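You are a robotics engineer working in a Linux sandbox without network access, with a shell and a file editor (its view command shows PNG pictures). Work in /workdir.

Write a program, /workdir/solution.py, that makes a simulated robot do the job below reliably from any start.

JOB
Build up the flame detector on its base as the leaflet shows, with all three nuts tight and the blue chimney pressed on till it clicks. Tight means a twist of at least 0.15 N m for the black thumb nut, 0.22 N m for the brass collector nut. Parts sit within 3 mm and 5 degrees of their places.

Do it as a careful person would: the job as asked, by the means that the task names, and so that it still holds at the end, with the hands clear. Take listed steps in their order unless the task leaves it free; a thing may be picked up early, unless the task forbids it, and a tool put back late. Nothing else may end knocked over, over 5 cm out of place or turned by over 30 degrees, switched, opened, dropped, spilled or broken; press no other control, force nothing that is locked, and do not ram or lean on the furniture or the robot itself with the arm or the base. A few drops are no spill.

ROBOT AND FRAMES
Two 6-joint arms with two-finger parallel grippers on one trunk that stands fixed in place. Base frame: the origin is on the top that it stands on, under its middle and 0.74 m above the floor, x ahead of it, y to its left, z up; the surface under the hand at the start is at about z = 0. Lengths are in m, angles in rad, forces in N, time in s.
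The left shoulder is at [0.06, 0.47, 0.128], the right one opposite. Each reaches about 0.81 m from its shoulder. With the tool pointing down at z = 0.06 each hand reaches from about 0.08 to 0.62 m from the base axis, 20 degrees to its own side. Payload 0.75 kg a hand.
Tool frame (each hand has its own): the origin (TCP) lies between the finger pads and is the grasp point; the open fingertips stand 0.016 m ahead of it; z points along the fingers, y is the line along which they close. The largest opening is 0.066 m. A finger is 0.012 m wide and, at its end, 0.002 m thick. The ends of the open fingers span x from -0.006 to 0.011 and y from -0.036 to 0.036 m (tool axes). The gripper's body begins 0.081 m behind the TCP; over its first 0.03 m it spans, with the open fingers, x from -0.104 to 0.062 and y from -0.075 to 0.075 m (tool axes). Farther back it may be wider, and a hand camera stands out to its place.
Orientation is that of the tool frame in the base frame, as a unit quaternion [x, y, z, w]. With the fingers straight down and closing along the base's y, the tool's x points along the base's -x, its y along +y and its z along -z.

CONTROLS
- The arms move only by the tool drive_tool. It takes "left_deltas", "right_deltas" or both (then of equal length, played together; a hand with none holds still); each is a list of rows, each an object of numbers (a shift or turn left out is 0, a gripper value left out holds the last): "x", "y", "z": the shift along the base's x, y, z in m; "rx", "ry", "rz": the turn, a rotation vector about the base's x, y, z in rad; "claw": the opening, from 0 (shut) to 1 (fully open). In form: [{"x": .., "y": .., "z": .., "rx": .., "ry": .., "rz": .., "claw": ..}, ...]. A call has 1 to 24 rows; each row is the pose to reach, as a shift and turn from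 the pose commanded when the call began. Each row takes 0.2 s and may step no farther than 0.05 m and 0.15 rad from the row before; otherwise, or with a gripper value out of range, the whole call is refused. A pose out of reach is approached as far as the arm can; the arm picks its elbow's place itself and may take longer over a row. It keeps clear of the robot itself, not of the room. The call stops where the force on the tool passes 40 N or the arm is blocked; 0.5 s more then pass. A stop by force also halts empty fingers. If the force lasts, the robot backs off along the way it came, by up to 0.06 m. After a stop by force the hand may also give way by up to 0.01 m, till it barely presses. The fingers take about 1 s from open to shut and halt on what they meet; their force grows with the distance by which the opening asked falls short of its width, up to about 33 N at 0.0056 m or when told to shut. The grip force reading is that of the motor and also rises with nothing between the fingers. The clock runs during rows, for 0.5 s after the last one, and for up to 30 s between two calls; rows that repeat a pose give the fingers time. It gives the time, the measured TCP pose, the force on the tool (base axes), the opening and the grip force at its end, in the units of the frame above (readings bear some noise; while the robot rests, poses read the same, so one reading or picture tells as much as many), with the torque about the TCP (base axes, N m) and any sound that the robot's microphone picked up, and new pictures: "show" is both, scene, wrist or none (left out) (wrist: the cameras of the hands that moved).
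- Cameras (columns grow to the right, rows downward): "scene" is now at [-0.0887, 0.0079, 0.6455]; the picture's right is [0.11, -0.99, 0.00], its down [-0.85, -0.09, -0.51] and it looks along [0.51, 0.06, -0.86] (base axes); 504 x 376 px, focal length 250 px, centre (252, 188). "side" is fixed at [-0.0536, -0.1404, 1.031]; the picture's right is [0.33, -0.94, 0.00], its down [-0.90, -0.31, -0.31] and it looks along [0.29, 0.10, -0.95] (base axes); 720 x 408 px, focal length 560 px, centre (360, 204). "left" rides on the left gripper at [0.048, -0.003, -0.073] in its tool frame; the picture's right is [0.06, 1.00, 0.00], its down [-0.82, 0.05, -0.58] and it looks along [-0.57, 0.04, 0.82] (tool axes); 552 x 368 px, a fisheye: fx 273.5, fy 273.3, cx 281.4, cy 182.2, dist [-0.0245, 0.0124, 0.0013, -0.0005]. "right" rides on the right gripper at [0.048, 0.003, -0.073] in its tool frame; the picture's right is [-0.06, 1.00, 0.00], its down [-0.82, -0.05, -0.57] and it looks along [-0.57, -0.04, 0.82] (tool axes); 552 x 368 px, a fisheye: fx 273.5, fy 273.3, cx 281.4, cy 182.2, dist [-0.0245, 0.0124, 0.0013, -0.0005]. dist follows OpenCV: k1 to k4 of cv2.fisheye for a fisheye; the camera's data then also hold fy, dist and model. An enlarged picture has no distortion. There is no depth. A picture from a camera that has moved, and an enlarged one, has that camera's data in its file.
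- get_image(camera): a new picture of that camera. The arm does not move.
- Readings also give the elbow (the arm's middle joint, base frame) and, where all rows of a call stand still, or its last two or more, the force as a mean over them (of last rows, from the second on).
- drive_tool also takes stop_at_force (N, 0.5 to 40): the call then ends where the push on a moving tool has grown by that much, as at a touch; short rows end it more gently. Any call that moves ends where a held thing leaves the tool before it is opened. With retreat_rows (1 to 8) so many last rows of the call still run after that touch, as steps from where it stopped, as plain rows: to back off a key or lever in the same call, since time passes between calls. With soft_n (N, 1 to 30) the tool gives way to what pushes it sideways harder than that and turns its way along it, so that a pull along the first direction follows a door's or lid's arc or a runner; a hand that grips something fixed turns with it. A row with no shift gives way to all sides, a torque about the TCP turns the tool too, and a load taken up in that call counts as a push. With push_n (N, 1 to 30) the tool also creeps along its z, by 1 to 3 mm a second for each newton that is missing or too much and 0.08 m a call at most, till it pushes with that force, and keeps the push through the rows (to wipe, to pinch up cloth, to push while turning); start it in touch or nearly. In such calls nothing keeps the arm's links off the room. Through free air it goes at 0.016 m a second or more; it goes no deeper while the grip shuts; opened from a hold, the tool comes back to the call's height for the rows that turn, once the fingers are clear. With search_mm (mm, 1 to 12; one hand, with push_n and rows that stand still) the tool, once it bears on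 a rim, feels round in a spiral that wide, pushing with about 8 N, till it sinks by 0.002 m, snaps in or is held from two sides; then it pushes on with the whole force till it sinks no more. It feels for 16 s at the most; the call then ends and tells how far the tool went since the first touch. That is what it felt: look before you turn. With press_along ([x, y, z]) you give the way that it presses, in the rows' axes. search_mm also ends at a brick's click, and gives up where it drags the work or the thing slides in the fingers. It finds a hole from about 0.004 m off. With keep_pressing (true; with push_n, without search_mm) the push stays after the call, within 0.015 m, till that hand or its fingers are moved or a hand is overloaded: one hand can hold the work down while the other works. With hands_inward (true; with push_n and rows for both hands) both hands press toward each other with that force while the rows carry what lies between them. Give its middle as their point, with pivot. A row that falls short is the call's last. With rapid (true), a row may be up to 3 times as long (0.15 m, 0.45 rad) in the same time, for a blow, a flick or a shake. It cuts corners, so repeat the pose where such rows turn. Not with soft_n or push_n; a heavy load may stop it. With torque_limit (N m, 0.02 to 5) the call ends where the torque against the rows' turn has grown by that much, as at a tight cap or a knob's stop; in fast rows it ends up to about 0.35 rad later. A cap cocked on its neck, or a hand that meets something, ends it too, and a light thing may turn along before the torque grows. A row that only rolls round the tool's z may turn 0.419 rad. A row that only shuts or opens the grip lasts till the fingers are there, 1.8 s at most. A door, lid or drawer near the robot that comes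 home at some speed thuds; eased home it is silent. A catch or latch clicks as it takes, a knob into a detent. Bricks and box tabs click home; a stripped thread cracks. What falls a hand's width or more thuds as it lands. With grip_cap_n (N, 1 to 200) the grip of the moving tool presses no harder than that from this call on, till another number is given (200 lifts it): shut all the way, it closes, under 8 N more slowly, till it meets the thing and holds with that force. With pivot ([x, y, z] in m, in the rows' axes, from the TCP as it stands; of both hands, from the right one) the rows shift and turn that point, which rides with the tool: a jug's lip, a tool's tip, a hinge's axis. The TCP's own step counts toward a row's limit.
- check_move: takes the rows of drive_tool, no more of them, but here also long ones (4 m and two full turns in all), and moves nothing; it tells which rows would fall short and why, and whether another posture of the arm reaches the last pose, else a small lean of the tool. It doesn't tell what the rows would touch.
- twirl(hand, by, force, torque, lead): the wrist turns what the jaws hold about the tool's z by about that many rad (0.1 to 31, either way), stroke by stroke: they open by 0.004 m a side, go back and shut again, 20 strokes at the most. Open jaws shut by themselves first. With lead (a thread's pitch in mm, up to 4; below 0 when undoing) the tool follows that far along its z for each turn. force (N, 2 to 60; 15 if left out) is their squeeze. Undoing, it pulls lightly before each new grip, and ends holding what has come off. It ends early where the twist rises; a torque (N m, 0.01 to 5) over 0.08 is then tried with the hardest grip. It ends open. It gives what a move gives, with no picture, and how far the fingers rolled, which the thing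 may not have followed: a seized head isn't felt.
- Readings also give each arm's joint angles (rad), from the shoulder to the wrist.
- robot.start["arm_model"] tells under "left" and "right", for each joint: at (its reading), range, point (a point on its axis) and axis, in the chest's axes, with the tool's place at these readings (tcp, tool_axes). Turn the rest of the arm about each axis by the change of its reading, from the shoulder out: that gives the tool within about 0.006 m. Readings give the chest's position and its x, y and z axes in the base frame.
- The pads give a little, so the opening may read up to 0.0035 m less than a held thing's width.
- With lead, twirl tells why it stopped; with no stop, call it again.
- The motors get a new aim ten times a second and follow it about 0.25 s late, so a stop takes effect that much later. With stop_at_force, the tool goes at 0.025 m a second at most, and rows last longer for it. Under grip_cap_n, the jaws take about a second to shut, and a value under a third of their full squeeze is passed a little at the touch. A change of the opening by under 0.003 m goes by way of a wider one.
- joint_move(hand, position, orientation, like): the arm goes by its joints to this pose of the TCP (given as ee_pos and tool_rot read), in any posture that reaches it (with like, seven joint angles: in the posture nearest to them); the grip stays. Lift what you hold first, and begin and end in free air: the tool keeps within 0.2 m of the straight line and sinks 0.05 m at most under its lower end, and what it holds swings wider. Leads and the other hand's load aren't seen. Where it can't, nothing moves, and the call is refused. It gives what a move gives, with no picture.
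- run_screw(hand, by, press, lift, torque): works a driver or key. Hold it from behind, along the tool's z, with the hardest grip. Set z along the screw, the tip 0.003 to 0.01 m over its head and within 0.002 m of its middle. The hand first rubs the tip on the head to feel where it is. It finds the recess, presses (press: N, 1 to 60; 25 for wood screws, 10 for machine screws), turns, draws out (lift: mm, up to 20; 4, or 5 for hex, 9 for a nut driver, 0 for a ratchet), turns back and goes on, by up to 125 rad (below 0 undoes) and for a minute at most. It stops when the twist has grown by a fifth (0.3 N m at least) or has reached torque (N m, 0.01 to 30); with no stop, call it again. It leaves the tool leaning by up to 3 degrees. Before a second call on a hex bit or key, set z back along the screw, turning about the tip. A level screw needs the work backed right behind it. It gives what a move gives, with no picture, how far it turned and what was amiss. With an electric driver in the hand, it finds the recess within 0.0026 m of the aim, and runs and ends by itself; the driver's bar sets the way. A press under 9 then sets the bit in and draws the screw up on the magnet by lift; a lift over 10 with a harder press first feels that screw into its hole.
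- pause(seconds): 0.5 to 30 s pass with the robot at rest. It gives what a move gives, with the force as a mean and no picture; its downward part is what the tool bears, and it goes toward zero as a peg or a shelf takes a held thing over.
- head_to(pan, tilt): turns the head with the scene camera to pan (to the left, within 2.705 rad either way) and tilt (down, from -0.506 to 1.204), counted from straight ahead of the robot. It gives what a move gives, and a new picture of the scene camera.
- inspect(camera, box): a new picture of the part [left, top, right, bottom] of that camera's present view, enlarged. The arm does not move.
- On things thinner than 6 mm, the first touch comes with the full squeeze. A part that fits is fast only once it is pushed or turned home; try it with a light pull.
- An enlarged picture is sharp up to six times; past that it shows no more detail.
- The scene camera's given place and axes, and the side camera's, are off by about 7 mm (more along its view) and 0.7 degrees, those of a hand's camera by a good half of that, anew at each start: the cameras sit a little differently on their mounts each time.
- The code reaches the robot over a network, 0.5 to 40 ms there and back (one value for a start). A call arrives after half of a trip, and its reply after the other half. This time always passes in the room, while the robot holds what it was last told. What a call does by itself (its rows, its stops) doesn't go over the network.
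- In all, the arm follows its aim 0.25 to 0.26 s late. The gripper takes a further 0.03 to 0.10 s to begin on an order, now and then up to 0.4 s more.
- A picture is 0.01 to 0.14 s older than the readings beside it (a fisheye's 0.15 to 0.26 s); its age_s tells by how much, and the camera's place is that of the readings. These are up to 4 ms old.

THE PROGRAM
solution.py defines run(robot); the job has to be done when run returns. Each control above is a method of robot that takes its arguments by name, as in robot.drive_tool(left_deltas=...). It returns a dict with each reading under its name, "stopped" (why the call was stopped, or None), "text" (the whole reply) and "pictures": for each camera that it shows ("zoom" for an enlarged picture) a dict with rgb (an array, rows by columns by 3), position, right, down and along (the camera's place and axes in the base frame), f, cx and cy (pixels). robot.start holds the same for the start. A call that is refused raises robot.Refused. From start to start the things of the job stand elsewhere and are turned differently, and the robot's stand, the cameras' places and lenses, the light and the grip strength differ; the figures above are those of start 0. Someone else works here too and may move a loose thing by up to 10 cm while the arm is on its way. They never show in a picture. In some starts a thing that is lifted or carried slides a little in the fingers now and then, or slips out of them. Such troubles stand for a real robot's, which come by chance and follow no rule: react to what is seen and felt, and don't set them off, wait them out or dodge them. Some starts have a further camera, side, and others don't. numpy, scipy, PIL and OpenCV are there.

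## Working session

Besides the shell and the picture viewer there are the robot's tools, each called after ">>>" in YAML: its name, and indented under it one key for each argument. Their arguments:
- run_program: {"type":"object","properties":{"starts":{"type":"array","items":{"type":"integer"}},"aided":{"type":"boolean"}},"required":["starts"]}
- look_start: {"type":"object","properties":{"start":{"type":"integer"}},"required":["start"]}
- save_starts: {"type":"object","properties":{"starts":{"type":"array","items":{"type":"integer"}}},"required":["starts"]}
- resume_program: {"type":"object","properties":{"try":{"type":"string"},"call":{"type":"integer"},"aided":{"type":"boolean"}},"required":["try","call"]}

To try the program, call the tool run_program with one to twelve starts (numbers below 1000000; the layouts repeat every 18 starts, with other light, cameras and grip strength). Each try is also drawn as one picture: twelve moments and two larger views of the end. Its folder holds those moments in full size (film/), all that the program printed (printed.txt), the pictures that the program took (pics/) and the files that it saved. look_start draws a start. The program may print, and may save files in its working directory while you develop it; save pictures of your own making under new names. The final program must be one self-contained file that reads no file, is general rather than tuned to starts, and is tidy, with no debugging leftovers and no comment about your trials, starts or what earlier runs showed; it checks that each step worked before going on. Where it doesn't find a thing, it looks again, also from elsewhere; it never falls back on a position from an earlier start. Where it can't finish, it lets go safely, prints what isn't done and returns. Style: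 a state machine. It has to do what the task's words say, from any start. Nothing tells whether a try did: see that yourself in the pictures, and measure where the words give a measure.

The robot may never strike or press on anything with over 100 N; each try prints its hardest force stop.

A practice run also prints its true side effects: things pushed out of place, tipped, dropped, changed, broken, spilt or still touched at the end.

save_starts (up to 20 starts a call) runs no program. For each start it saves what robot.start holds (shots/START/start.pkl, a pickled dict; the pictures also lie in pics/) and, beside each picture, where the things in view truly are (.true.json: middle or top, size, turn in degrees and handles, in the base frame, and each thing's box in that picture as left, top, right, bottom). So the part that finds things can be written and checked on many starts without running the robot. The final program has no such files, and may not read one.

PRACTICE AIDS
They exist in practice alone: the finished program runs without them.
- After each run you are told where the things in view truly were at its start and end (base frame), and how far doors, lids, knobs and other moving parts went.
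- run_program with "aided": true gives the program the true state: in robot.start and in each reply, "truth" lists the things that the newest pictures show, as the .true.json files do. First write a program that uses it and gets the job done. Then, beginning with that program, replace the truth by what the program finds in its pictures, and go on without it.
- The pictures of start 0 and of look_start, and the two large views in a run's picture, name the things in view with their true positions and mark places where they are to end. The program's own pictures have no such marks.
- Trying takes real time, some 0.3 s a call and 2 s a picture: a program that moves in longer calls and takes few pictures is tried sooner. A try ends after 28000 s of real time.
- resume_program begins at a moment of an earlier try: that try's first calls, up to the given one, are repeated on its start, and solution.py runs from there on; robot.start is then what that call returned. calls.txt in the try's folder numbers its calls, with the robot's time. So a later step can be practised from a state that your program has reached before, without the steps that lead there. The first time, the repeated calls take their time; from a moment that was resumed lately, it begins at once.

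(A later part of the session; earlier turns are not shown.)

```bash
cd /workdir; sed -n 1,380p src/g_job.py
```

```text
# ---------------------------------------------------------------------------
# The job as a state machine: each state is a method that gives the next one
# ---------------------------------------------------------------------------

SETBACKS_A_STEP = 14
TRIES_A_GRASP = 4
BASE_CORNERS = grid([-0.04, 0.04], [-0.07, 0.07], [0.03])
SEARCH_PLACES = np.vstack([grid([0.13, 0.33], [-0.11, 0.11, -0.31, 0.31], [0]), grid([0.02], [-0.2, 0.2], [0])])
ABOUT_THERE = Belief(4 * MM, 1.5 * DEG)
JUST_THERE = Belief(1.2 * MM, 1.5 * DEG)
GUIDING_FORCE = 8
CLICK_FORCE = 30
PAD_FRICTION = 0.55
SLIPPING_TWIST = 0.27
SURE_SURPLUS = 0.24
PITCH = 1 * MM
LOOSE = 2.2 * MM
IN_LINE = 0.2 * MM


def gentle_grip(kind):
    """The squeeze with which the fingers slip on a nut before they turn the base along."""
    return SLIPPING_TWIST / (PAD_FRICTION * kind.width)


class Job:
    def __init__(self, robot):
        self.robot, self.sounds = robot, []
        self.arms = [Arm(robot, side, self.sounds) for side in ("left", "right")]
        self.arm, self.other = self.arms
        self.world = World(self.arms)
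        self.planner = Planner(self.world, self.arms)
        self.scene = Scene(robot, self.world)
        self.base = None            # the base as the working arm last saw it
        self.thing = None           # the part in work
        self.held = None            # its pose in the tool, while it is held
        self.tries = 0              # how often it has been brought over its place with this grasp
        self.surplus = 0.0          # the sum of the twists felt on it beyond what is asked
        self.fast = False           # whether it has been tightened
        self.in_line = False        # whether the tube has been centred in the brass nut
        self.presses = 0            # how often the chimney has been pressed on
        self.calibrated, self.base_from_head = False, None
        self.setbacks = [0] * (len(STEPS) + 1)

    @property
    def step(self):
        return STEPS[len(self.world.fitted)]

    @property
    def clicked(self):
        """Whether the last thing heard of the chimney was its click, and not the pop with which it comes loose."""
        return self.sounds[-1:] not in ([], ["pop"])

    @property
    def blocked(self):
        """Whether the step has to wait for the tube to be centred."""
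        return self.step.clicks and not self.in_line

    def run(self):
        state = self.survey
        while state is not None:
            try:
                state = state()
            except (Setback, self.robot.Refused, ValueError) as trouble:
                print(f"Step {min(len(self.world.fitted) + 1, len(STEPS))}: {trouble}.")
                if state in (self.give_up, self.finish):
                    return
                state = self.again(self.recover)

    def again(self, state):
        """Counts a setback. Gives the state that is to make up for it, unless there have been too many."""
        self.setbacks[len(self.world.fitted)] += 1
        return state if self.setbacks[len(self.world.fitted)] <= SETBACKS_A_STEP else self.give_up

    # ----- States

    def survey(self):
        """The head's camera looks over the table; if it does not find the base, the hands' cameras look for it."""
        world, scene = self.world, self.scene
        self.park()
        scene.photograph()
        base = self.base_from_head = scene.find_base(scene.view)
        for arm in self.arms:
            if base is None:
                self.go(arm, pose([0.22, 0.2 * arm.shoulder[1], 0.24], DOWN))
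                base = scene.find_base(arm.look(grid([0.08, 0.38], [-0.15, 0.15], [0]), 0), [arm.hand()])
                self.park()
        if base is None:
            raise Setback("the base is not to be seen")
        if not self.calibrated or apart(base, world.base) > 8 * MM or abs(gap(base, world.base)[5]) > 4 * DEG:
            world.base = base
        scene.study(PLAIN_FIRST if self.calibrated else ())
        return self.calibrate if not self.calibrated else self.choose if self.held is None else self.carry

    def calibrate(self):
        """Each hand camera sees the base from several sides, which gives the offsets of the joints."""
        sightings, rough = [], self.world.base
        for arm in self.arms:
            found_fingers = False
            for turn, lean, distance in ((0, 0.4, 0.11), (0.9, 0.1, 0.08), (0, 0, 0.08), (-0.9, 0.1, 0.08)):
                self.go_and_look([arm], apply(self.world.base, 0.04 * Z), distance, turn, lean, 45 * MM)
                found_fingers = found_fingers or arm.find_fingers()
                view, T = arm.look(apply(self.world.base, BASE_CORNERS), 0.012), self.world.base
                guesses = [U @ pose(R=about_z(a)) for U in nearer_and_farther(view, T) for a in (-0.06, 0, 0.06)]
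                found = locate(view, BASE, guesses, 0.035, Belief(0.02, 0.1), [arm.hand()], keep=4)
                if found.support > 0.45:
                    sightings.append((arm, arm.q, inv(found.T) @ arm.tool))
                    self.solve_offsets(sightings, rough)
            if sum(seen[0] is arm for seen in sightings) < 2:
                raise Setback(f"the {arm.side} hand's camera does not find the base")
        self.scene.correct(np.eye(4) if self.base_from_head is None else self.world.base @ inv(self.base_from_head))
        self.scene.study(PLAIN_FIRST)
        self.calibrated = True
        return self.choose

    def choose(self):
        """Chooses a part for the step and has a hand camera find just how it lies."""
        if self.blocked:
            return self.loosen
        plans = [(*self.planner.plan(self.step, thing), thing)
                 for thing in self.world.loose if thing.kind is self.step.kind]
        if not plans:
            return self.search
        _, grasp, self.thing = min(plans, key=lambda plan: plan[0])
        distance = 0.04 + min(self.thing.kind.radius, 0.035)
        for turn in (0.0, 1.2):
            self.go_and_look([grasp.arm] if grasp else self.arms, self.thing.middle, distance, turn)
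            if self.examine(rough=True):
                return self.pick
        raise self.doubt()

    def search(self):
        """The hands' cameras look for the step's part: in its place, all over the table, and caught on the assembly."""
        kind, world = self.step.kind, self.world
        self.go_and_look(self.arms, apply(world.base @ self.step.seat, kind.middle), 0.07, 0.0, watched=True)
        if self.observe_placed() is not None:
            return self.check
        middle = apply(world.base, 0.05 * Z)
        looks = [(place, self.arms, False) for place in SEARCH_PLACES] + [(middle, [arm], True) for arm in self.arms]
        for point, arms, caught in looks:
            if self.planner.viewpoint(arms, point, 0.1)[1] is not None:
                self.go_and_look(arms, point, 0.1, 0.0)
                view, hand = self.arm.look(point + grid([-0.11, 0.11], [-0.11, 0.11], [0]), 0), self.arm.hand()
                if caught:
                    view = view.placed(world.base @ inv(self.find_assembly(view, [hand], [world.base], [0]).T) @ view.T)
                self.scene.find_parts(view, [kind], [hand], caught)
            if any(thing.kind is kind for thing in world.loose):
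                return self.choose
        print(f"No {kind.name} is to be seen.")
        self.scene.doubted = []
        return self.again(self.survey)

    def pick(self):
        thing, kind = self.thing, self.thing.kind
        grasp = self.reach_for(thing)
        arm, goal = grasp.arm, grasp.tool(thing.T)
        self.planner.failures.append((arm, goal, 3))
        arm.settle(grasp.tool(thing.T, grasp.rise), 0.9 * MM, 4)
        to_ground = apply(goal, FINGERTIP * Z)[2] - self.world.ground(apply(goal, [0, grasp.opening / 2, 0]))
        for _ in range(2):
            to_go = gap(arm.tool, goal)[:3] @ -grasp.up
            if to_go > 2 * MM:
                arm.push(-grasp.up * (to_go + (4 * MM if to_ground < 2 * MM else 0)), 7)
        if gap(arm.tool, goal)[:3] @ -grasp.up > 4 * MM:
            raise Setback(f"the fingers met something on their way to the {kind.name}")
        held = squeezed(kind, inv(arm.tool) @ thing.T)
        arm.grip(0)
        if not self.holding():
            raise Setback(f"the fingers missed the {kind.name}")
        self.held, self.tries, self.fast = held, 0, False
        self.scene.doubted, self.planner.failures = [], []
        self.world.loose.remove(thing)
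        self.sounds.clear()
        self.lift()
        if self.step.clicks and "pop" in self.sounds:
            self.in_line = True     # the chimney was fast after all, its click unheard
        return self.carry

    def carry(self):
        """Sees how the part sits in the fingers. If that cannot be made out time and again, it is taken up afresh."""
        arm, kind = self.arm, self.thing.kind
        T = arm.tool @ self.held
        found = self.find_held(arm.look(apply(T, kind.points), 9 * MM), T)
        if found.support > SEEN:
            self.held = inv(arm.tool) @ found.T
        return self.hover if found.support > SEEN or not self.tries else self.set_down

    def hover(self):
        """Brings the part over its place, if it can be fitted as it is held."""
        arm, step, held = self.arm, self.step, self.held
        seating = self.planner.seating(arm, step, held)[1]
        self.tries += 1
        if seating is None or self.tries > TRIES_A_GRASP or self.blocked:
            return self.set_down
        self.employ(arm, seating[:3, 3], watched=True)
        self.base = self.world.base
        self.go(arm, fitting(step.kind, self.target(step.clear + 14 * MM), held, seating))
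        self.observe_held()
        return self.insert if angle(held[:3, 2], self.held[:3, 2]) < 5 * DEG else self.hover

    def insert(self):
        """Lines the part up with its mate, lowers it and lets it go if it has entered."""
        arm, step, kind = self.arm, self.step, self.step.kind

        def line_up(within, tries):
            goal = fitting(kind, self.target(step.entry + 3.5 * MM), self.held, arm.tool)
            arm.settle(goal, within, tries, step.clear - step.entry, self.held[:3, 3])
        line_up(1.5 * MM, 4)
        held = self.held
        self.observe_held()
        if angle(held[:3, 2], self.held[:3, 2]) > 5 * DEG:
            self.lift()
            return self.hover
        line_up(0.55 * MM, 8)
        self.sounds.clear()
        for _ in range(3):
            before = self.seated(arm.tool @ self.held)[2, 3]
            stopped = arm.push(-self.base[:3, 2] * (before - step.let_go + 1.5 * MM), GUIDING_FORCE)["stopped"]
            after = self.seated(arm.tool @ self.held)[2, 3]
            if not stopped or after < step.let_go + 1.5 * MM or before - after < 1.5 * MM:
                break
        if step.clicks and self.clicked:
            return self.press
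        self.observe_held()
        T = self.seated(arm.tool @ self.held)
        depth, aside = step.entry - T[2, 3], self.aside(T)
        if not (depth > 2.5 * MM and aside < 2.2 * MM or depth > 0 and aside < 1.1 * MM):
            self.lift()
            return self.hover
        if step.clicks:
            return self.press
        self.let_go(arm.tool @ self.held)
        return self.check

    def set_down(self):
        """Puts the held part on a free place of the table, to take it up afresh."""
        arm, thing = self.arm, self.thing
        goal = self.planner.resting(arm, self.step, thing, self.held, self.planner.spots(thing), {})[1]
        self.lay(self.planner.parting(arm, thing, self.held) if goal is None else goal)
        return self.again(self.choose)

    def check(self):
        """Sees how the part sits on the assembly."""
        step, kind, world = self.step, self.step.kind, self.world
        place, found = apply(world.base @ step.seat, kind.middle), None
        self.employ(self.arm, place, watched=True)
        if length((self.arm.tool[:3, 3] - place)[:2]) < 0.04:
            found = self.observe_placed()
        if found is None:
            self.go_and_look([self.arm], place, 0.07, 0.8, watched=True)
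            found = self.observe_placed()
        if found is None:
            print(f"The {kind.name} is not in its place.")
            self.fast = False
            return self.again(self.survey)
        T, to_fasten = self.seated(found), step.twist or step.clicks and not self.blocked
        high, tilt, centred = T[2, 3] - step.seat[2, 3], angle(T[:3, 2], Z), self.aside(T) < 2.5 * MM
        fast = self.clicked if step.clicks else self.fast or not step.twist
        if centred and high < 1.8 * MM and tilt < 3.8 * DEG and fast:
            world.fitted.append(Thing(kind, self.in_place(T)))
            print(f"Step {len(world.fitted)} is done: the {kind.name} is in its place.")
            self.fast = False
            return self.choose if len(world.fitted) < len(STEPS) else self.finish
        self.thing, self.fast = Thing(kind, found, caught=True), False
        if to_fasten and centred and tilt < 10 * DEG and T[2, 3] < step.entry:
            return self.again(self.screw if step.twist else self.press)
        print(f"The {kind.name} does not sit right.")
        world.loose.append(self.thing)
        return self.again(self.pick)

    def screw(self):
        """Turns a nut down stroke by stroke with a gentle grip, and tightens it once it bears: the twist then rises,
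        or the fingers begin to roll off the nut. The nut that clamps the tube is left loose till that is centred."""
        step, kind = self.step, self.step.kind
        lowest, height, span = self.straddle()
        arm, wide = self.arm, kind.width + 7 * MM
        pieces, lead, rolled = int(np.ceil(span / 1.25)), PITCH * span / (2 * np.pi), span
        idle, self.surplus = np.mean([arm.roll([(wide, span / 2)]) for _ in range(2)]), 0.0
        to_centre, way = step.clamps and not self.in_line, step.let_go - step.seat[2, 3]
        way = min(way, (self.seated(self.thing.T) - step.seat)[2, 3]) - LOOSE if to_centre else way + 3 * PITCH
        for _ in range(int(way / lead)):
            height = max(lowest[2], height - lead)
            above = arm.tool[2, 3] - height
            sink = 0.4 * np.clip(above - np.clip(above, -1.5 * MM, 1.5 * MM), -3 * MM, 3 * MM)
            strokes, rolled = [(wide, -rolled), (0, span / pieces - rolled)], 0.0
            for _ in range(pieces):
                twist = arm.roll(strokes, gentle_grip(kind), sink) - idle
                strokes, sink, rolled = [(0, span / pieces)], 0.0, rolled + span / pieces
                if twist > 0.5 * step.twist or self.off_centre(lowest) > 5 * MM or not self.holding():
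                    arm.roll([(wide, -rolled), (0, -rolled)])
                    rolled = self.tighten(min(span, 1.2), idle, lowest)
                    break
            if self.fast:
                break
        self.let_go(self.thing.T)
        return self.centre if to_centre and not self.fast else self.check

    def centre(self):
        """Nudges the tube to the middle of the brass nut, along two lines in turn. The chimney, which goes over the
        tube, stays clicked on the nut only if the two are in line."""
        arm, T, span = self.planner.turning(self.step)
        before = np.inf
        for turn, within in zip((0, min(span, np.pi / 2)) * 8, np.linspace(IN_LINE, 1.7 * IN_LINE, 16)):
            self.look_down(arm, shifted(T, 0.035 * Z) @ pose(R=about_z(turn)))
            off = self.observe_tube()
            if max(abs(off), abs(before)) < within:
                break
            before = self.nudge(np.sign(off)) if abs(off) > IN_LINE else off
        self.in_line = True
        return self.screw

    def loosen(self):
        """Undoes the brass nut so that the tube can be centred. A short stroke with the hardest grip frees it."""
        nut = self.world.fitted.pop()
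        self.thing = Thing(nut.kind, self.world.base @ nut.T, caught=True)
        span, wide = min(self.straddle()[2], 1.2), nut.kind.width + 7 * MM
        self.arm.roll([(wide, 0.45), (0, 0)])
        for _ in range(int(2 * np.pi * LOOSE / PITCH / span)):
            if self.arm.roll([(wide, span), (0, 0)], gentle_grip(nut.kind)) < -self.step.twist:
                raise Setback(f"the {nut.kind.name} does not come loose")
        self.let_go(self.thing.T)
        return self.centre

    def press(self):
        """Presses the part down until it clicks, or with twice the force that a click takes. If it fails to stay
        clicked twice over, the tube is not in line."""
        if self.held is None:
            self.straddle()
            self.arm.grip(0)
        else:
            self.thing.T = self.arm.tool @ self.held
        arm = self.arm
        for _ in range(8):
            if self.clicked or arm.force[2] > CLICK_FORCE:
                break
            arm.push(-5 * MM * Z, CLICK_FORCE)
        arm.ease(0.3 * MM * max(0.0, arm.force[2]))
        self.let_go(self.thing.T)
        self.presses += 1
        self.in_line = self.clicked or self.presses % 2 == 1
        return self.check

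    def recover(self):
        """Gets the hand clear. Now and then it also makes sure that the part before is still in its place."""
        arm, world = self.arm, self.world
        if self.held is not None and self.holding():
            self.lift()
            return self.survey
        self.held = None
        arm.grip(arm.opening + 8 * MM)
        arm.rise(0.04)
        if world.fitted and self.setbacks[len(world.fitted)] % 5 == 0:
            world.fitted.pop()
            self.fast = True
            return self.check
        near_seat = self.calibrated and length((world.base @ self.step.seat - arm.tool)[:2, 3]) < 0.03
        return self.check if near_seat else self.survey

    def finish(self):
        self.park()
        if not self.clicked:
            self.world.fitted.pop()
            return self.again(self.check)
        print("The flame detector is built up.")
        return None

    def give_up(self):
        print("Not done:", ", ".join(step.kind.name for step in STEPS[len(self.world.fitted):]))
        if self.held is not None and self.holding():
            self.lift()
            self.lay(self.planner.parting(self.arm, self.thing, self.held))
        else:
            self.held = None
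            self.arm.grip(self.arm.opening + 8 * MM)
            self.arm.rise(0.05)
        self.park()

    # ----- Moving
```

```bash
cd /workdir; sed -n 380,740p src/g_job.py
```

```text
    # ----- Moving

    def go(self, arm, goal, opening=None):
        """Takes a hand over to the goal, or a little above it; a hand that holds a part keeps its grip."""
        goal, laden = shifted(goal, arm.droop(goal) * Z), arm is self.arm and self.held is not None
        load = apply(self.held, self.thing.kind.points) if laden else np.zeros((0, 3))
        near = length(gap(arm.tool, goal)[:2]) < 0.015 and askew(arm.tool, goal) < 0.2
        via = () if near else self.planner.route(arm, goal, opening or arm.opening, load)
        arm.approach(goal, via, opening=None if laden else opening)

    def go_and_look(self, arms, point, distance, turn, lean=0.0, opening=FULL_OPENING, watched=False):
        found = self.planner.viewpoint(arms, point, distance, turn, lean)[1]
        if found is None:
            raise Setback("no hand can get a view of that place")
        self.employ(found[0], point, watched)
        self.go(*found, opening)

    def allowed_grasp(self, thing):
        """The best grasp that does not bring the hand too near the robot's own body."""
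        for _ in range(12):
            grasp = self.planner.plan(self.step, thing)[1]
            if grasp is None:
                break
            arm, above = grasp.arm, grasp.tool(thing.T, grasp.rise)
            self.employ(arm, thing.middle, watched=False)
            if arm.may_pass([*self.planner.route(arm, above, grasp.opening), above, grasp.tool(thing.T, -2 * MM)]):
                return grasp
            self.planner.failures.append((arm, grasp.tool(thing.T), np.inf))
        raise Setback(f"no hand can get at the {thing.kind.name}")

    def reach_for(self, thing):
        """Brings an open hand over the part and has it look again, until the part lies as planned. Gives the grasp."""
        for _ in range(3):
            grasp, planned = self.allowed_grasp(thing), thing.T
            self.go(grasp.arm, grasp.tool(thing.T, grasp.rise + 10 * MM), grasp.opening)
            if self.examine(rough=False):
                if apart(planned, thing.T) < 11 * MM and askew(planned, thing.T) < 12 * DEG:
                    return grasp
            elif not self.examine(rough=True):
                break
        raise self.doubt()

    def doubt(self):
        """The setback of a part that is not where it was seen; the next survey will pass over that place."""
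        self.scene.doubted.append(self.thing)
        return Setback(f"the {self.thing.kind.name} is not where it was seen")

    def withdraw(self, arm, goal):
        if apart(arm.tool, goal) > 0.03:
            self.go(arm, goal, FULL_OPENING)

    def parking(self, arm):
        return pose([0.25, np.sign(arm.shoulder[1]) * 0.45, 0.22], DOWN)

    def park(self):
        for arm in self.arms:
            self.withdraw(arm, self.parking(arm))

    def employ(self, arm, point, watched):
        """Makes this the working arm. The other watches the assembly from its own side, or keeps out of the way."""
        if arm is not self.arm:
            self.arm, self.other = arm, self.arm
        base, there = self.world.base[:3, 3], self.other.tool[:3, 3]
        towards = self.other.outward(base)
        post = pose([*(base - 0.28 * level(towards))[:2], 0.16], about_z(towards) @ about_y(-0.4) @ DOWN)
        if watched:
            self.withdraw(self.other, post)
        elif length((there - point)[:2]) < 0.27 or length((there - base)[:2]) < 0.25:
            self.withdraw(self.other, post if length((post[:3, 3] - point)[:2]) > 0.27 else self.parking(self.other))

    def holding(self):
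        return self.arm.squeeze > 4 and abs(self.arm.opening + 1.5 * MM - self.thing.kind.width) < 3.5 * MM

    def lift(self):
        """Lifts the held part off the table, or clear of the assembly."""
        points = apply(self.arm.tool @ self.held, self.thing.kind.points)
        at_assembly = BASE.distance(apply(inv(self.world.base), points * [1, 1, 0] + 0.01 * Z)).min() < 0
        clear = self.step.clear + BASE_FEET + 12 * MM - points[:, 2].min()
        self.arm.rise(max(0.01, clear) if at_assembly else 0.025)

    def lay(self, goal):
        """Lowers the held part onto the table with the tool at this pose, and lets it go."""
        arm, thing = self.arm, self.thing
        self.employ(arm, goal[:3, 3], watched=False)
        self.go(arm, shifted(goal, 15 * MM * Z))
        for _ in range(2):
            if arm.tool[2, 3] > goal[2, 3] + 2 * MM:
                arm.push(-Z * (arm.tool[2, 3] - goal[2, 3] + 4 * MM), 5)
        thing.T, thing.caught = arm.tool @ self.held, False
        self.world.loose.append(thing)
        self.let_go(thing.T)

    def let_go(self, T):
        """Opens the fingers and lifts them clear of the part at this pose."""
        arm, kind = self.arm, self.thing.kind
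        self.held = None
        arm.grip(kind.width + 8 * MM)
        grasp = Grasp(arm, Thing(kind, T), inv(arm.tool) @ T, arm.opening)
        arm.rise(grasp.rise + 14 * MM, grasp.up)
        arm.approach(shifted(arm.tool, 10 * MM * Z), opening=FULL_OPENING)

    def look_down(self, arm, T):
        """Takes an open hand to this pose on the base, to find the part that has been set on the assembly."""
        self.employ(arm, self.world.base[:3, 3], watched=True)
        self.go(arm, self.world.base @ T, self.step.kind.width + 9 * MM)
        found = self.observe_placed()
        if found is None:
            raise Setback(f"the {self.step.kind.name} is no longer on the assembly")
        self.thing.T = found

    def straddle(self):
        """Brings open fingers down round the part that has been set on the assembly, from straight above.
        Gives the hand's place for the part on its seat, its height for the part as it is now, and the angle through
        which it can roll."""
        step, kind = self.step, self.step.kind
        arm, T, span = self.planner.turning(step)
        rise = self.thing.points[:, 2].max() - apply(self.world.base @ T, FINGERTIP * Z)[2] + 4 * MM
        self.look_down(arm, shifted(T, (rise + 10 * MM) * Z))
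        offset = apply(self.seated(self.thing.T), kind.waist) - apply(step.seat, kind.waist)
        lowest = self.base @ shifted(T, offset * [1, 1, 0])
        arm.pin_command()
        self.go(arm, shifted(lowest, rise * Z))
        arm.settle(shifted(lowest, rise * Z), 0.6 * MM, 6)
        height = lowest[2, 3] + max(0.0, offset[2] - 2 * MM)
        if arm.push(-Z * (arm.tool[2, 3] - height - 2 * MM), 8)["stopped"] or arm.tool[2, 3] > height + 6 * MM:
            raise Setback(f"the fingers do not get down round the {kind.name}")
        return lowest[:3, 3], height, span

    def off_centre(self, place):
        return length((self.arm.tool[:3, 3] - place)[:2])

    def tighten(self, span, idle, place):
        """Turns on by small steps with the hardest grip until the twist is over what is asked time and again, by more
        than its noise can explain. Gives up on a nut that turns freely after all. Gives the angle rolled."""
        asked, rolled, twists = self.step.twist, 0.0, [0.0]
        if not self.holding():
            raise Setback(f"the {self.thing.kind.name} is no longer between the fingers")
        while rolled < span - 0.1 and not self.fast and self.off_centre(place) < 6 * MM \
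                and (len(twists) < 5 or max(twists[-3:]) > 0.4 * asked):
            turn = np.clip((asked + 0.1 - twists[-1]) / 2.5, 0.025, 0.1)
            twists.append(self.arm.roll([(0, turn)]) - idle)
            rolled += turn
            self.surplus += max(0.0, twists[-1] - asked)
            self.fast = self.surplus > SURE_SURPLUS
        if self.fast:
            print(f"The {self.thing.kind.name} is tight, at {twists[-1]:.2f} N m.")
        return rolled

    def nudge(self, side):
        """With the hand still, the finger on this side pushes the tube's end back, a little farther each time, until
        the tube is left in the middle of the brass nut. Gives how far off it is then."""
        arm, top, wide = self.arm, 2 * BRASS_NUT.middle, BRASS_NUT.width + 9 * MM
        upright = swing(arm.tool[:3, 2], -self.base[:3, 2]) @ arm.tool[:3, :3]
        goal = pose(apply(self.thing.T, top), upright) @ inv(at(3, 2.5 * side, FINGERTIP / MM + 3))
        arm.settle(shifted(goal, 6 * MM * Z), 0.7 * MM, 4)
        arm.push(-Z * (arm.tool[2, 3] - goal[2, 3]), GUIDING_FORCE)
        arm.ease(4 * MM)
        off = side * self.observe_tube()
        for aim in np.arange(off + MM, -1.6 * MM, -0.25 * MM):
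            _, aside, ahead = apply(inv(arm.tool) @ self.thing.T, top)
            if off < 0.6 * IN_LINE or ahead < FINGERTIP + 0.8 * MM:
                break
            arm.grip(TUBE.width + 2 * max(0.0, side * aside + aim))
            arm.grip(wide)
            off = side * self.observe_tube()
        arm.rise(0.015)
        return side * off

    # ----- Seeing

    def solve_offsets(self, sightings, rough):
        """Fits the joints' offsets of both arms, and the base's place, to the hands' sightings of the base."""
        def base_at(values):
            return pose(rough[:3, 3] + [*values[12:14], 0], about_z(values[14]) @ rough[:3, :3])

        def errors(values):
            offsets = dict(zip(self.arms, values[:12].reshape(2, 6)))
            misses = [gap(arm.forward(q + offsets[arm]), base_at(values) @ tool) / np.repeat([2 * MM, 0.6 * DEG], 3)
                      for arm, q, tool in sightings]
            return np.concatenate([*misses, values / np.repeat([3 * DEG, 9 * MM, 1.2 * DEG], [12, 2, 1])])
        values = least_squares(errors, np.zeros(15), loss="soft_l1", f_scale=2).x
        self.arms[0].offsets, self.arms[1].offsets = values[:12].reshape(2, 6)
        self.world.base = base_at(values)

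    def examine(self, rough):
        """The working hand's camera finds the loose part in work near where it is thought to be."""
        arm, thing, kind = self.arm, self.thing, self.thing.kind
        screens = [arm.hand(), (self.world.assembly(), self.world.base)]
        if rough:
            around = thing.points if kind.keyed else thing.middle + grid(*[[-0.5, 0.5]] * 3) * kind.radius
            view, belief = arm.look(around, 16 * MM), Belief(6 * MM, 10 * DEG, point=kind.middle)
            found = locate(view, kind.body, kind.spins(thing.T) + kind.ways_to_lie(thing.middle), 16 * MM, belief,
                           screens, 1, 10, lambda T: T if thing.caught else self.world.rested(kind, T, view.eye))
            guesses = nearer_and_farther(view, thing.T, (0.86, 0.93, 1, 1.07))
            found = best([found, locate(view, kind.body, guesses, 16 * MM, belief, screens, 1)])
            for _ in range(2):
                guesses = [U for T in kind.rocked(found.T) for U in nearer_and_farther(view, T)]
                found = best([found, locate(view, kind.body, guesses, 8 * MM, belief, screens, 1, 6)])
        else:
            view = arm.look(thing.points, 6 * MM)
            found = locate(view, kind.body, kind.spins(thing.T), 6 * MM,
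                           Belief(2 * MM, [2 * DEG, 2 * DEG, 4 * DEG], point=kind.middle), screens, 2, 4)
        found.support *= in_sight(view, kind.body, found.T, screens) if rough else 1
        seen = shows(view, kind, found, arm.hand())
        if seen:
            thing.T = kind.upright(found.T)
        return seen

    def find_held(self, view, T):
        """The held part in the working hand's view; it may have slid or swung between the pads."""
        arm, kind = self.arm, self.thing.kind

        def sought(near, turns, shares, radius):
            waist = pose(apply(near, kind.waist), arm.tool[:3, :3])
            swung = [waist @ pose(R=about_y(turn * DEG)) @ inv(waist) @ near for turn in turns]
            guesses = [V for U in swung for V in nearer_and_farther(view, U, shares)]
            return locate(view, kind.body, guesses, radius, self.held_belief(), [arm.hand()], 1)
        found = locate(view, kind.body, [T], 4 * MM, self.held_belief(), [arm.hand()])
        if found.support > 0.55:
            return found
        farther = best(sought(T, turns, np.arange(0.88, 1.17, 0.04), 15 * MM)
                       for turns in np.arange(-35, 36, 5).reshape(5, 3))
        farther = best([farther, sought(farther.T, range(-9, 10, 3), np.arange(0.96, 1.05, 0.02), 5 * MM)])
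        return farther if farther.support > found.support + 0.08 else found

    def held_belief(self):
        return Belief(np.array([2, 0.6, 2]) * MM, np.array([1.5, 3, 2]) * DEG, self.arm.tool[:3, :3],
                      self.thing.kind.waist)

    def take_views(self, focus):
        """Each hand's pictures of the whole assembly and of the focus points, in the working arm's frame."""
        shots = [np.vstack([apply(self.world.base, BASE_CORNERS), focus])] + [focus] * (not self.step.kind.keyed)
        own = [self.arm.look(points, 6 * MM) for points in shots]
        watching = [self.other.look(points - self.other.link, 9 * MM) for points in shots]
        return own, [view.placed(shifted(view.T, self.other.link)) for view in watching]

    def find_assembly(self, view, screens, guesses, turns):
        """The assembly near one of these poses; failing that, farther off and turned by these angles (degrees)."""
        body = self.world.assembly()
        found = best([fit([view], body, T, ABOUT_THERE, screens) for T in guesses]
                     + [locate(view, body, guesses, 8 * MM, ABOUT_THERE, screens, 1)])
        if found.support < 0.45:
            guesses = [guesses[0] @ pose(R=about_z(turn * DEG)) for turn in turns]
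            found = best([found, locate(view, body, guesses, 0.025, ABOUT_THERE, screens, 2)])
        return found

    def align(self, own, watching, poses):
        """Finds the assembly, behind the step's part at these poses, in both hands' views. Where the part hides it
        from the hand's own camera, it is taken to stand as before. Gives the watching views with their camera moved
        so that the two agree."""
        screens = [self.arm.hand()] + [(self.step.kind.body, T) for T in poses]
        known, any_turn = self.world.base, range(-15, 16, 3)
        watched = self.find_assembly(watching[0], screens, [known], any_turn)
        if watched.support < SEEN:
            watching, mine = [], self.find_assembly(own[0], screens, [known], any_turn)
        else:
            guesses = [T for T in (watched.T, known) if askew(T, watched.T) < 3.5 * DEG]
            mine = Fit(guesses[-1] if apart(known, watched.T) < 15 * MM else watched.T, watched.support)
            if len(outline(own[0], self.world.assembly(), mine.T, screens)[0]) > 150:
                mine = self.find_assembly(own[0], screens, guesses, (0, -2, 2))
        if mine.support < SEEN or watching and askew(mine.T, watched.T) > 6 * DEG:
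            raise Setback("the hand's camera does not find the assembly")
        self.base = mine.T
        if watching:
            self.other.link = np.clip(self.other.link + gap(watched.T, mine.T)[:3], -12 * MM, 12 * MM)
        return [view.placed(mine.T @ inv(watched.T) @ view.T) for view in watching]

    def refine(self, own, watching, T, belief, shifts=()):
        """Fits the assembly and the step's part in all views at once. The base is tried as it has just been found, as
        it stood before, and shifted in these ways; of like fits, the nearest to where it stood is taken."""
        bodies, known, fits = (self.world.assembly(), self.step.kind.body), self.world.base, []
        starts = [self.base] + [shifted(self.base, shift) for shift in shifts if length(shift) > MM]
        for base in starts + [known] * int(0 < apart(known, self.base) < 6 * MM):
            moved = [view.placed(base @ inv(self.base) @ view.T) for view in watching]
            fits.append(fit_pair(own, moved, bodies, [base, T, base], [JUST_THERE, belief, ABOUT_THERE],
                                 [self.arm.hand()], (10, 6, 4, 3, 2, 2)))
        base, part, _ = max(fits, key=lambda found: found[2].support - min(0.03, 4 * apart(known, found[0].T)))
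        self.base, self.world.base = base.T, levelled(base.T, BASE_FEET)
        return part

    def observe_held(self):
        """Both cameras see the held part over the assembly. A wide part hides much of it from the hand's own camera,
        so the watching camera also has a say in where the base is."""
        arm, step, kind = self.arm, self.step, self.step.kind
        if not self.holding():
            raise Setback("the part slipped out of the fingers")
        T, belief = arm.tool @ self.held, self.held_belief()
        own, watching = self.take_views(np.vstack([apply(T, kind.points), self.target(step.entry - 4 * MM)[:3, 3]]))
        found = self.find_held(own[-1], T)
        T = found.T if found.support > SEEN else T
        watching = self.align(own, watching, [T])
        screens = [arm.hand(), (self.world.assembly(), self.base)]
        if not kind.keyed:
            ray = unit(T[:3, 3] - own[0].eye)
            T = best(fit(own[-1:] + watching[-1:], kind.body, shifted(T, ray * along), belief, screens, (6, 4, 3, 2), T)
                     for along in np.array([0, -1.5, 1.5, -3, 3]) * MM).T
        shifts = [(T - U)[:3, 3] for view in watching[-1:] for _, U in slide(view, kind.body, T, 12 * MM, screens)]
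        found = self.refine(own, watching, T, belief, shifts)
        if found.support < LIKELY:
            raise Setback(f"the {kind.name} is not to be seen in the fingers")
        self.held = inv(arm.tool) @ found.T

    def observe_placed(self):
        """Both cameras look for the step's part at its seat or above it. Gives its pose, if it is there."""
        step, kind = self.step, self.step.kind
        ends = [self.world.base @ step.raised(z) for z in (step.seat[2, 3], min(step.entry, step.let_go + 6 * MM))]
        own, watching = self.take_views(np.vstack([apply(T, kind.points) for T in ends]))
        watching = self.align(own, watching, ends)
        close, screens = own[-1:] + watching[-1:], [self.arm.hand(), (self.world.assembly(), self.base)]
        belief = Belief(np.array([1.5, 1.5, 2]) * MM, np.array([3, 3, 5]) * DEG, point=kind.middle)
        guesses = [self.target(z) for z in np.arange(step.seat[2, 3], step.entry + 2 * MM, 3 * MM)]
        guesses = guesses if kind.keyed else [U for T in guesses for U in kind.spins(T)]
        hits = [(score + sum(hit[0] for view in watching[-1:] for hit in slide(view, kind.body, U, MM, screens)), U, T)
                for T in guesses for score, U in slide(own[-1], kind.body, T, 2.5 * MM, screens)]
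        hits.sort(key=lambda hit: -hit[0])
        found = best([Fit(guesses[0])] + [fit(close, kind.body, start, belief, screens, (16, 10, 6, 4, 3, 2), T)
                                          for _, U, T in hits[:3] for start in (U, T)])
        if found.support > LIKELY:
            found = self.refine(own, watching, found.T, belief)
        there = found.support > (SURE if kind.keyed else 1.2 * SEEN) and shows(own[-1], kind, found, self.arm.hand())
        return found.T if there else None

    def observe_tube(self):
        """How far the tube's end is from the middle of the brass nut, along the line on which the fingers close."""
        arm, T = self.arm, self.thing.T
        end = pose((self.step.clear - self.seated(T)[2, 3]) * Z)
        view = arm.look(apply(T, BRASS_NUT.points), 3 * MM)
        nut = locate(view, BRASS_NUT.body, [T], 2 * MM, Belief(MM, 0.4 * DEG), [arm.hand(), (TUBE_END, T @ end)], 1)
        tube = locate(view, TUBE_END, [nut.T @ end], 1.5 * MM, Belief(np.array([1, 1, 0.5]) * MM, 0.05 * DEG),
                      [arm.hand(), (BRASS_NUT.body, nut.T)])
        if min(nut.support, tube.support) < SEEN:
            raise Setback("the tube is not to be seen in the brass nut")
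        self.thing.T = nut.T
        return gap(nut.T @ end, tube.T)[:3] @ arm.tool[:3, 1]

    def target(self, z):
        """The pose of the step's part at this height over its mate."""
        step = self.step
        aside = self.world.fitted[step.mate].T[:3, 3] * [1, 1, 0] if step.mate is not None else 0
        return self.base @ shifted(step.raised(z), aside)

    def seated(self, T):
        return inv(self.base) @ T

    def aside(self, T):
        """How far a part, posed on the base, is from the line down to its seat; a wide part, at its farther end."""
        ends = grid([0], [-0.048, 0.048] if self.step.kind.keyed else [0], [0])
        return np.linalg.norm((apply(T, ends) - apply(self.seated(self.target(0)), ends))[:, :2], axis=1).max()

    def in_place(self, T):
        """The likeliest pose on the base of a fitted part that was seen at this one: the fits leave it little play."""
        seat = self.seated(self.target(self.step.seat[2, 3]))
        shift, turn = np.clip(0.6 * (T - seat)[:3, 3] * [1, 1, 0], -0.5 * MM, 0.5 * MM), heading(T[:3, 0])
        return pose(seat[:3, 3] + shift * (not self.step.twist), about_z(0.6 * turn if self.step.kind.keyed else turn))


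def run(robot):
    Job(robot).run()
```

```bash
cd /workdir; cat src/e_plan.py
```

```text
# ---------------------------------------------------------------------------
# What stands on the table, and planning the hands' poses among it
# ---------------------------------------------------------------------------

ROOMY = 8 * MM
NOTHING = (np.inf, None)
SIGHTS = grid([-0.008, 0.008], [-0.008, 0.008], [0.0, 0.015])


class Backdrop:
    """What stands behind the work, known by the line where it begins on the table: it is taken to be both a wall as
    high as the tub and a board that leans back like the leaflet."""

    def __init__(self, ys=(0.0,), xs=(1.0,)):
        self.ys, self.xs, self.corners = ys, xs, grid([0.3, 1], [-0.7, 0.7], [0])

    def distance(self, points):
        beyond, z = points[:, 0] - np.interp(points[:, 1], self.ys, self.xs), points[:, 2]
        wall = np.maximum(-beyond, z - 78 * MM)
        board = np.maximum(z * np.sin(27 * DEG) - beyond * np.cos(27 * DEG), z - 0.27)
        return np.minimum(wall, board)

    def hides(self, points, eye):
        """Whether the lines of sight to these points meet the table behind where it begins."""
        ground = eye + (points - eye) * eye[2] / np.maximum(eye[2] - points[:, 2:], 1e-3)
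        return ground[:, 0] > np.interp(ground[:, 1], self.ys, self.xs) - 3 * MM


class World:
    def __init__(self, arms):
        self.base, self.fitted, self.loose, self.boards, self.backdrop = None, [], [], [], Backdrop()
        self.robot = [(POLE, np.eye(4))] + [(ARM_FOOT, pose([*arm.shoulder[:2], 0])) for arm in arms]

    def assembly(self):
        """The base with what is fitted to it, in the base's frame."""
        return Body(*BASE.members, *[(thing.kind.body, thing.T) for thing in self.fitted])

    def missing(self, kind):
        """How many parts of a kind are neither fitted nor known to lie about."""
        return sum(step.kind is kind for step in STEPS) - sum(thing.kind is kind for thing in self.fitted + self.loose)

    def fixtures(self):
        return self.boards + ([(self.assembly(), self.base)] if self.base is not None else [])

    def ground(self, point):
        """The height of what a part at this place would lie on."""
        column = grid([point[0]], [point[1]], np.arange(52.5, 0, -1) * MM)
        inside = np.zeros(len(column), bool)
        for body, T in self.fixtures():
            if length(T[:2, 3] - point[:2]) < 0.14:
                inside |= body.distance(apply(inv(T), column)) < 0
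        return column[inside, 2].max(initial=-0.5 * MM) + 0.5 * MM

    def met(self, eye, ray, height):
        """The point on a line of sight that is this high over what lies beneath it."""
        point = eye + ray * (height - eye[2]) / ray[2]
        return point + ray * self.ground(point) / ray[2]

    def hovering(self, kind, T):
        """How far a part at this pose is above what lies beneath its lowest side."""
        points = apply(T, kind.points)
        lowest = points[:, 2].min()
        return lowest - self.ground(points[points[:, 2] < lowest + 2 * MM].mean(0))

    def rested(self, kind, T, eye):
        """The pose moved along the line of sight until the part lies on something."""
        for _ in range(2):
            ray = apply(T, kind.middle) - eye
            T = shifted(T, -ray * self.hovering(kind, T) / ray[2])
        return T

    def spare(self, points, margins, without=None):
        """The least room that these points have beyond their margins."""
        least = min(ROOMY, (np.minimum(points[:, 2], self.backdrop.distance(points)) - margins).min())
        solids = [(body, T, T[:2, 3], 0.14) for body, T in self.robot + self.fixtures()]
        solids += [(thing.kind.body, thing.T, thing.middle[:2], thing.kind.radius)
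                   for thing in self.loose if thing is not without]
        for body, T, centre, radius in solids:
            near = np.hypot(*(points[:, :2] - centre).T) < radius + margins + ROOMY
            if body is not POLE:
                near &= points[:, 2] < 0.19
            if near.any():
                least = min(least, (body.distance(apply(inv(T), points[near])) - margins[near]).min())
        return least

    def room(self, T, opening, without=None, load=np.zeros((0, 3))):
        """The room that a hand has at this pose, with these points of a load in the tool frame."""
        points = np.vstack([hand_points(round(opening, 3)), load])
        return self.spare(apply(T, points), MM + 0.06 * np.linalg.norm(points - FINGERTIP * Z, axis=1), without)


def cramp(room):
    """The cost of having only this much room."""
    return np.inf if room < -3.5 * MM else (max(0, 5 * MM - room) / (4 * MM)) ** 2


def strain(arm, T):
    """The cost of a tool pose: near the joints' limits, leaning, or with the camera looking from low down."""
    q = arm.joints(T)
    leeway, lean = arm.leeway(q), np.arccos(np.clip(-T[2, 2], -1, 1))
    if leeway < 0.08:
        return np.inf
    sight = T[2, :3] @ [0.45, 0, -0.89]
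    return 5 * max(0, 0.35 - leeway) + (lean / 0.7) ** 2 + 0.04 * q[5] ** 2 + 3 * max(0, 0.5 - sight)


def cheapest(options, further, patience=np.inf):
    """Of (cost, option) pairs, the best (cost, result) once further(option) has given more cost and the result."""
    winner = NOTHING
    for tried, (cost, option) in enumerate(sorted(options, key=lambda pair: pair[0])):
        if cost >= winner[0] or (tried > patience and winner is not NOTHING):
            break
        more, result = further(option)
        if cost + more < winner[0]:
            winner = cost + more, result
    return winner


def hold_of(kind, turn, lean, depth):
    """The part's pose in the tool frame for a grasp turned about the part's axis and leaning from it."""
    return inv(pose(kind.waist, about_z(turn) @ about_y(lean) @ DOWN) @ pose([-kind.aside, 0, depth - FINGERTIP]))


def squeezed(kind, held):
    """The pose in the tool frame that a part takes up once the pads press on it."""
    across = heading(held[1, :3])
    R = swing(held[:3, :3] @ level(across + kind.off_flat(across)), Y) @ held[:3, :3]
    return pose(apply(held, kind.waist) * [1, 0, 1] - R @ kind.waist, R)


def fitting(kind, target, held, like):
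    """The tool pose that brings a held part to the target; a round part keeps the tool turned much as like is."""
    if kind.keyed:
        return target @ inv(held)
    R = like[:3, :3] @ held[:3, :3]
    return pose(target[:3, 3], swing(R[:, 2], target[:3, 2]) @ R) @ inv(held)


def on_table(kind, R):
    """The pose of a part that is turned so and touches the table, with its middle over the origin."""
    T = pose(-R @ kind.middle, R)
    return shifted(T, -apply(T, kind.points)[:, 2].min() * Z)


def layings(kind, held):
    """Ways to lay a held part on the table, upright or on its side, as (cost, tool pose, the part's pose at rest).
    A squat part may be let go short of that pose and falls the rest of the way."""
    rests = [(0, np.eye(3))]
    if not kind.keyed and not kind.two_ended:
        rests += [(8, about_y(np.pi / 2) @ about_z(side * np.pi / 2 - heading(held[1, :3]))) for side in (1, -1)]
    for cost, R in rests:
        pointing = R @ held[2, :3]
        for short in np.array([0, 15, 28] if kind.radius < kind.width else [0]) * DEG:
            T = on_table(kind, rot(unit(np.cross(pointing, -Z)) * min(short, angle(pointing, -Z))) @ R) @ inv(held)
            if apply(T, hand_points(round(kind.width + 8 * MM, 3)))[:, 2].min() > -MM:
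                yield cost + 4 * short, T, on_table(kind, R)


def nearly_from_the_top(arm, held):
    return (0, None) if angle(held[:3, 2], -Z) < 62 * DEG else NOTHING


class Grasp:
    """A way to take a part: the arm, the part's pose in its tool, the opening, and the way in from above."""

    def __init__(self, arm, thing, held, opening):
        self.arm, self.held, self.opening = arm, held, min(opening, FULL_OPENING)
        T = thing.T @ inv(held)
        self.up = unit(Z - T[:3, 1] * T[2, 1])
        self.rise = (thing.points @ self.up).max() - (apply(T, hand_points(0)[-360:]) @ self.up).min() + 4 * MM

    def tool(self, T, above=0.0):
        return shifted(T @ inv(self.held), self.up * above)


class Planner:
    def __init__(self, world, arms):
        self.world, self.arms = world, arms
        self.failures = []      # (arm, tool pose, cost) of grasps that have failed

    def mistrust(self, arm, T):
        return sum(cost for other, U, cost in self.failures
                   if other is arm and length((T - U)[:3, 3]) < 15 * MM and np.trace(T[:3, :3].T @ U[:3, :3]) > 2.8)

    def seating(self, arm, step, held, without=None):
        """The best tool pose for letting a held part go on the assembly, with the place in the camera's sight."""
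        target, assembly = self.world.base @ step.raised(step.let_go), self.world.assembly()
        poses = [target @ pose(R=about_z(turn)) @ inv(held) for turn in all_round(1 if step.kind.keyed else 24)]

        def further(T):
            above = shifted(T, (step.clear - step.let_go + 25 * MM) * Z)
            if arm.leeway(arm.joints(above)) < 0:
                return NOTHING
            eye = apply(inv(self.world.base) @ T, arm.mount[:3, 3])
            blind = assembly.hides(apply(step.raised(step.entry), SIGHTS), eye).mean()
            return cramp(self.world.room(T, step.kind.width + 8 * MM, without)) + 5 * blind, T
        return cheapest([(1.5 * strain(arm, T), T) for T in poses], further)

    def spots(self, thing):
        """Free places on the table, near the base, for putting a part down."""
        places = grid(np.arange(0.09, 0.4, 0.02), np.arange(-0.28, 0.29, 0.02), [0.02])
        places = places[np.hypot(places[:, 0], places[:, 1]) > 0.15]
        places = places[np.argsort(np.linalg.norm(places - self.world.base[:3, 3], axis=1))]
        ring = np.array([level(a) * share for a in all_round(12) for share in (0.5, 1)]) * (thing.kind.radius + 0.02)
        found = []
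        for place in places:
            points = place + ring - 12 * MM * Z
            if len(found) < 10 and all(length(place - other) > 0.05 for other in found) \
                    and self.world.spare(points, np.zeros(len(points)), thing) > 2 * MM:
                found.append(place)
        return found

    def resting(self, arm, step, thing, held, spots, known):
        """The best pose at which to let a held part go on the table, so that it is easier to fit from there."""
        options = []
        for cost, T, rest in layings(thing.kind, held):
            for number, spot in enumerate(spots):
                for turn in all_round(12):
                    there = pose(spot * [1, 1, 0], about_z(turn))
                    key = number, turn if thing.kind.keyed or rest[2, 2] < 0.5 else None
                    options.append((cost + strain(arm, there @ T), (there @ T, key, there @ rest)))

        def further(option):
            T, key, rest = option
            cost = cramp(self.world.room(T, thing.kind.width + 8 * MM, thing))
            if cost < np.inf and key not in known:
                laid = Thing(thing.kind, rest)
                known[key] = (self.direct(step, laid, thing) if rest[2, 2] > 0.5 else
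                              self.grasping(laid, nearly_from_the_top, thing))[0]
            return (cost + known[key], T) if cost < np.inf else NOTHING
        return cheapest(options, further, patience=25)

    def parting(self, arm, thing, held):
        """A pose for laying a held part on the table just as it hangs."""
        options = []
        for spot in self.spots(thing):
            for turn in all_round(12):
                T = pose(spot, about_z(turn) @ arm.tool[:3, :3])
                T = shifted(T, -apply(T, np.vstack([apply(held, thing.kind.points), hand_points(0)]))[:, 2].min() * Z)
                options.append((min(50, strain(arm, T)), T))
        return cheapest(options, lambda T: (min(20, cramp(self.world.room(T, arm.opening + 8 * MM))), T))[1]

    def grasping(self, thing, onward, without):
        """The best grasp, counting the cost of going on with it: onward(arm, held)."""
        kind = thing.kind
        hovering = self.world.hovering(kind, thing.T)
        T = shifted(thing.T, -hovering * Z) if abs(hovering) < 4 * MM else thing.T
        start = heading(T[2, :3]) if abs(T[2, 2]) < 0.97 and not len(kind.flats) else 0.0
        options, known = [], {}
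        for turn in start + all_round(24):
            off_flat = abs(kind.off_flat(turn + np.pi / 2))
            slope = abs(T[2, :3] @ level(turn + np.pi / 2))
            if off_flat > (0.01 if kind.keyed else 1) or slope > 0.7:
                continue
            for lean in np.array([0, 12, 24, 36, 48, 60, 75, 90, 110, 130, 150]) * DEG:
                for signed in {lean, -lean}:
                    for depth in kind.depths:
                        held = hold_of(kind, turn, signed, depth)
                        tool = T @ inv(held)
                        cost = 0.3 * lean + 2 * off_flat + 6 * slope + 1.5 * (kind.depths[0] / depth - 1)
                        key = signed, depth, turn if kind.keyed else 0
                        if tool[2, 2] < -0.4:
                            options += [(cost + strain(arm, tool) + self.mistrust(arm, tool), (arm, held, key))
                                        for arm in self.arms]

        def further(option):
            arm, held, key = option
            if kind.body.distance(apply(inv(held), hand_points(round(kind.width + 3 * MM, 3)))).min() < 0.4 * MM:
                return NOTHING
            choices = []
            for narrow, play in enumerate((15 * MM, 9 * MM)):
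                grasp = Grasp(arm, Thing(kind, T), held, kind.width + play)
                choices.append((cramp(self.world.room(grasp.tool(T), grasp.opening, without)) + 0.5 * narrow, grasp))
            cost, grasp = min(choices, key=lambda pair: pair[0])
            above = grasp.tool(T, grasp.rise)
            q = arm.joints(above) + arm.run_up(above)
            if cost == np.inf or arm.leeway(q) < 0:
                return NOTHING
            cost += min(3, cramp(self.world.room(arm.forward(q), grasp.opening, without)))
            if (arm, key) not in known:
                known[arm, key] = onward(arm, held)[0]
            return cost + known[arm, key], grasp
        return cheapest(options, further)

    def direct(self, step, thing, without):
        return self.grasping(thing, lambda arm, held: self.seating(arm, step, held, without), without)

    def plan(self, step, thing):
        """The best grasp for fitting a part, or failing that for moving it to where it can be fitted from."""
        cost, grasp = self.direct(step, thing, thing)
        if thing.kind.two_ended and thing.T[2, 2] < 0.3:
            turned = Thing(thing.kind, thing.T @ thing.kind.end_over_end)
            if self.direct(step, turned, thing)[0] < cost:
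                thing.T, (cost, grasp) = turned.T, self.direct(step, turned, thing)
        if grasp is None:
            spots, known = self.spots(thing), {}
            cost, grasp = self.grasping(thing, lambda arm, held: self.resting(arm, step, thing, held, spots, known),
                                        thing)
        if grasp is None:
            cost, grasp = self.grasping(thing, lambda arm, held: (30, None), thing)
        return cost, grasp

    def turning(self, step):
        """The arm, its tool's pose in the base's frame and the angle through which it can roll from there, for taking
        a part on its seat from straight above."""
        kind, options = step.kind, []
        for arm in self.arms:
            outward = arm.outward(self.world.base[:3, 3]) - heading(self.world.base[:3, 0])
            poses = [step.seat @ inv(hold_of(kind, outward + turn, 0, kind.depths[0] + MM))
                     for turn in np.arange(150, -151, -5) * DEG]
            costs = np.array([strain(arm, self.world.base @ T) + min(9, cramp(
                self.world.room(self.world.base @ T, kind.width + 7 * MM) + 2 * MM)) for T in poses])
            for count in range(6, 31, 2) if step.twist else (0,):
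                brevity = 20 / count if count else 0
                options += [(costs[k:k + count + 1].max() + brevity, (arm, poses[k], count * 5 * DEG))
                            for k in range(len(poses) - count)]
        return min(options, key=lambda pair: pair[0])[1]

    def viewpoint(self, arms, point, distance, turn=0.0, least_lean=0.0):
        """The best arm and pose for looking at a point from this far beyond the tool, turned from the plain view."""
        options = []
        for arm in arms:
            for lean in least_lean + np.array([0, 15, 30]) * DEG:
                for aside in wrap(all_round(12)):
                    R = about_z(arm.outward(point)) @ about_y(-lean) @ about_z(turn + aside) @ DOWN
                    for back in (0, 0.03, 0.06):
                        T = pose(point - R @ [-0.01, 0, distance + back], R)
                        options.append((strain(arm, T) + abs(aside) + 20 * back, (arm, T)))
        return cheapest(options, lambda option: (cramp(self.world.room(option[1], 0.05) - 3 * MM), option))

    def route(self, arm, goal, opening, load=np.zeros((0, 3))):
        """Poses through which the hand gets over to above the goal, no higher than it must."""
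        start = arm.tool
        halfway = arm.forward((arm.joints(start) + arm.joints(goal)) / 2)
        hanging = max((np.vstack([hand_points(0), load]) @ -T[2, :3]).max() for T in (start, goal))
        options = []
        for height in hanging + np.arange(0.06, 0.23, 0.02):
            ends = [shifted(T, max(0, height - T[2, 3]) * Z) for T in (start, goal)]
            detour = pose([0.21, (start[1, 3] + goal[1, 3]) / 2, max(T[2, 3] for T in ends)], halfway[:3, :3])
            options += [(10 * height, ends), (10 * height + 1, [ends[0], detour, ends[1]])]

        def further(poses):
            postures = [arm.joints(poses[0])] + [q for a, b in zip(poses, poses[1:]) for q in arm.line(a, b)]
            room = min(self.world.room(arm.forward(q), opening, None, load) for q in postures)
            return ((ROOMY - room) / (2 * MM)) ** 2 + 30 * max(0, -min(map(arm.leeway, postures))), poses
        return [shifted(T, SLACK * Z) for T in cheapest(options, further)[1]]
```

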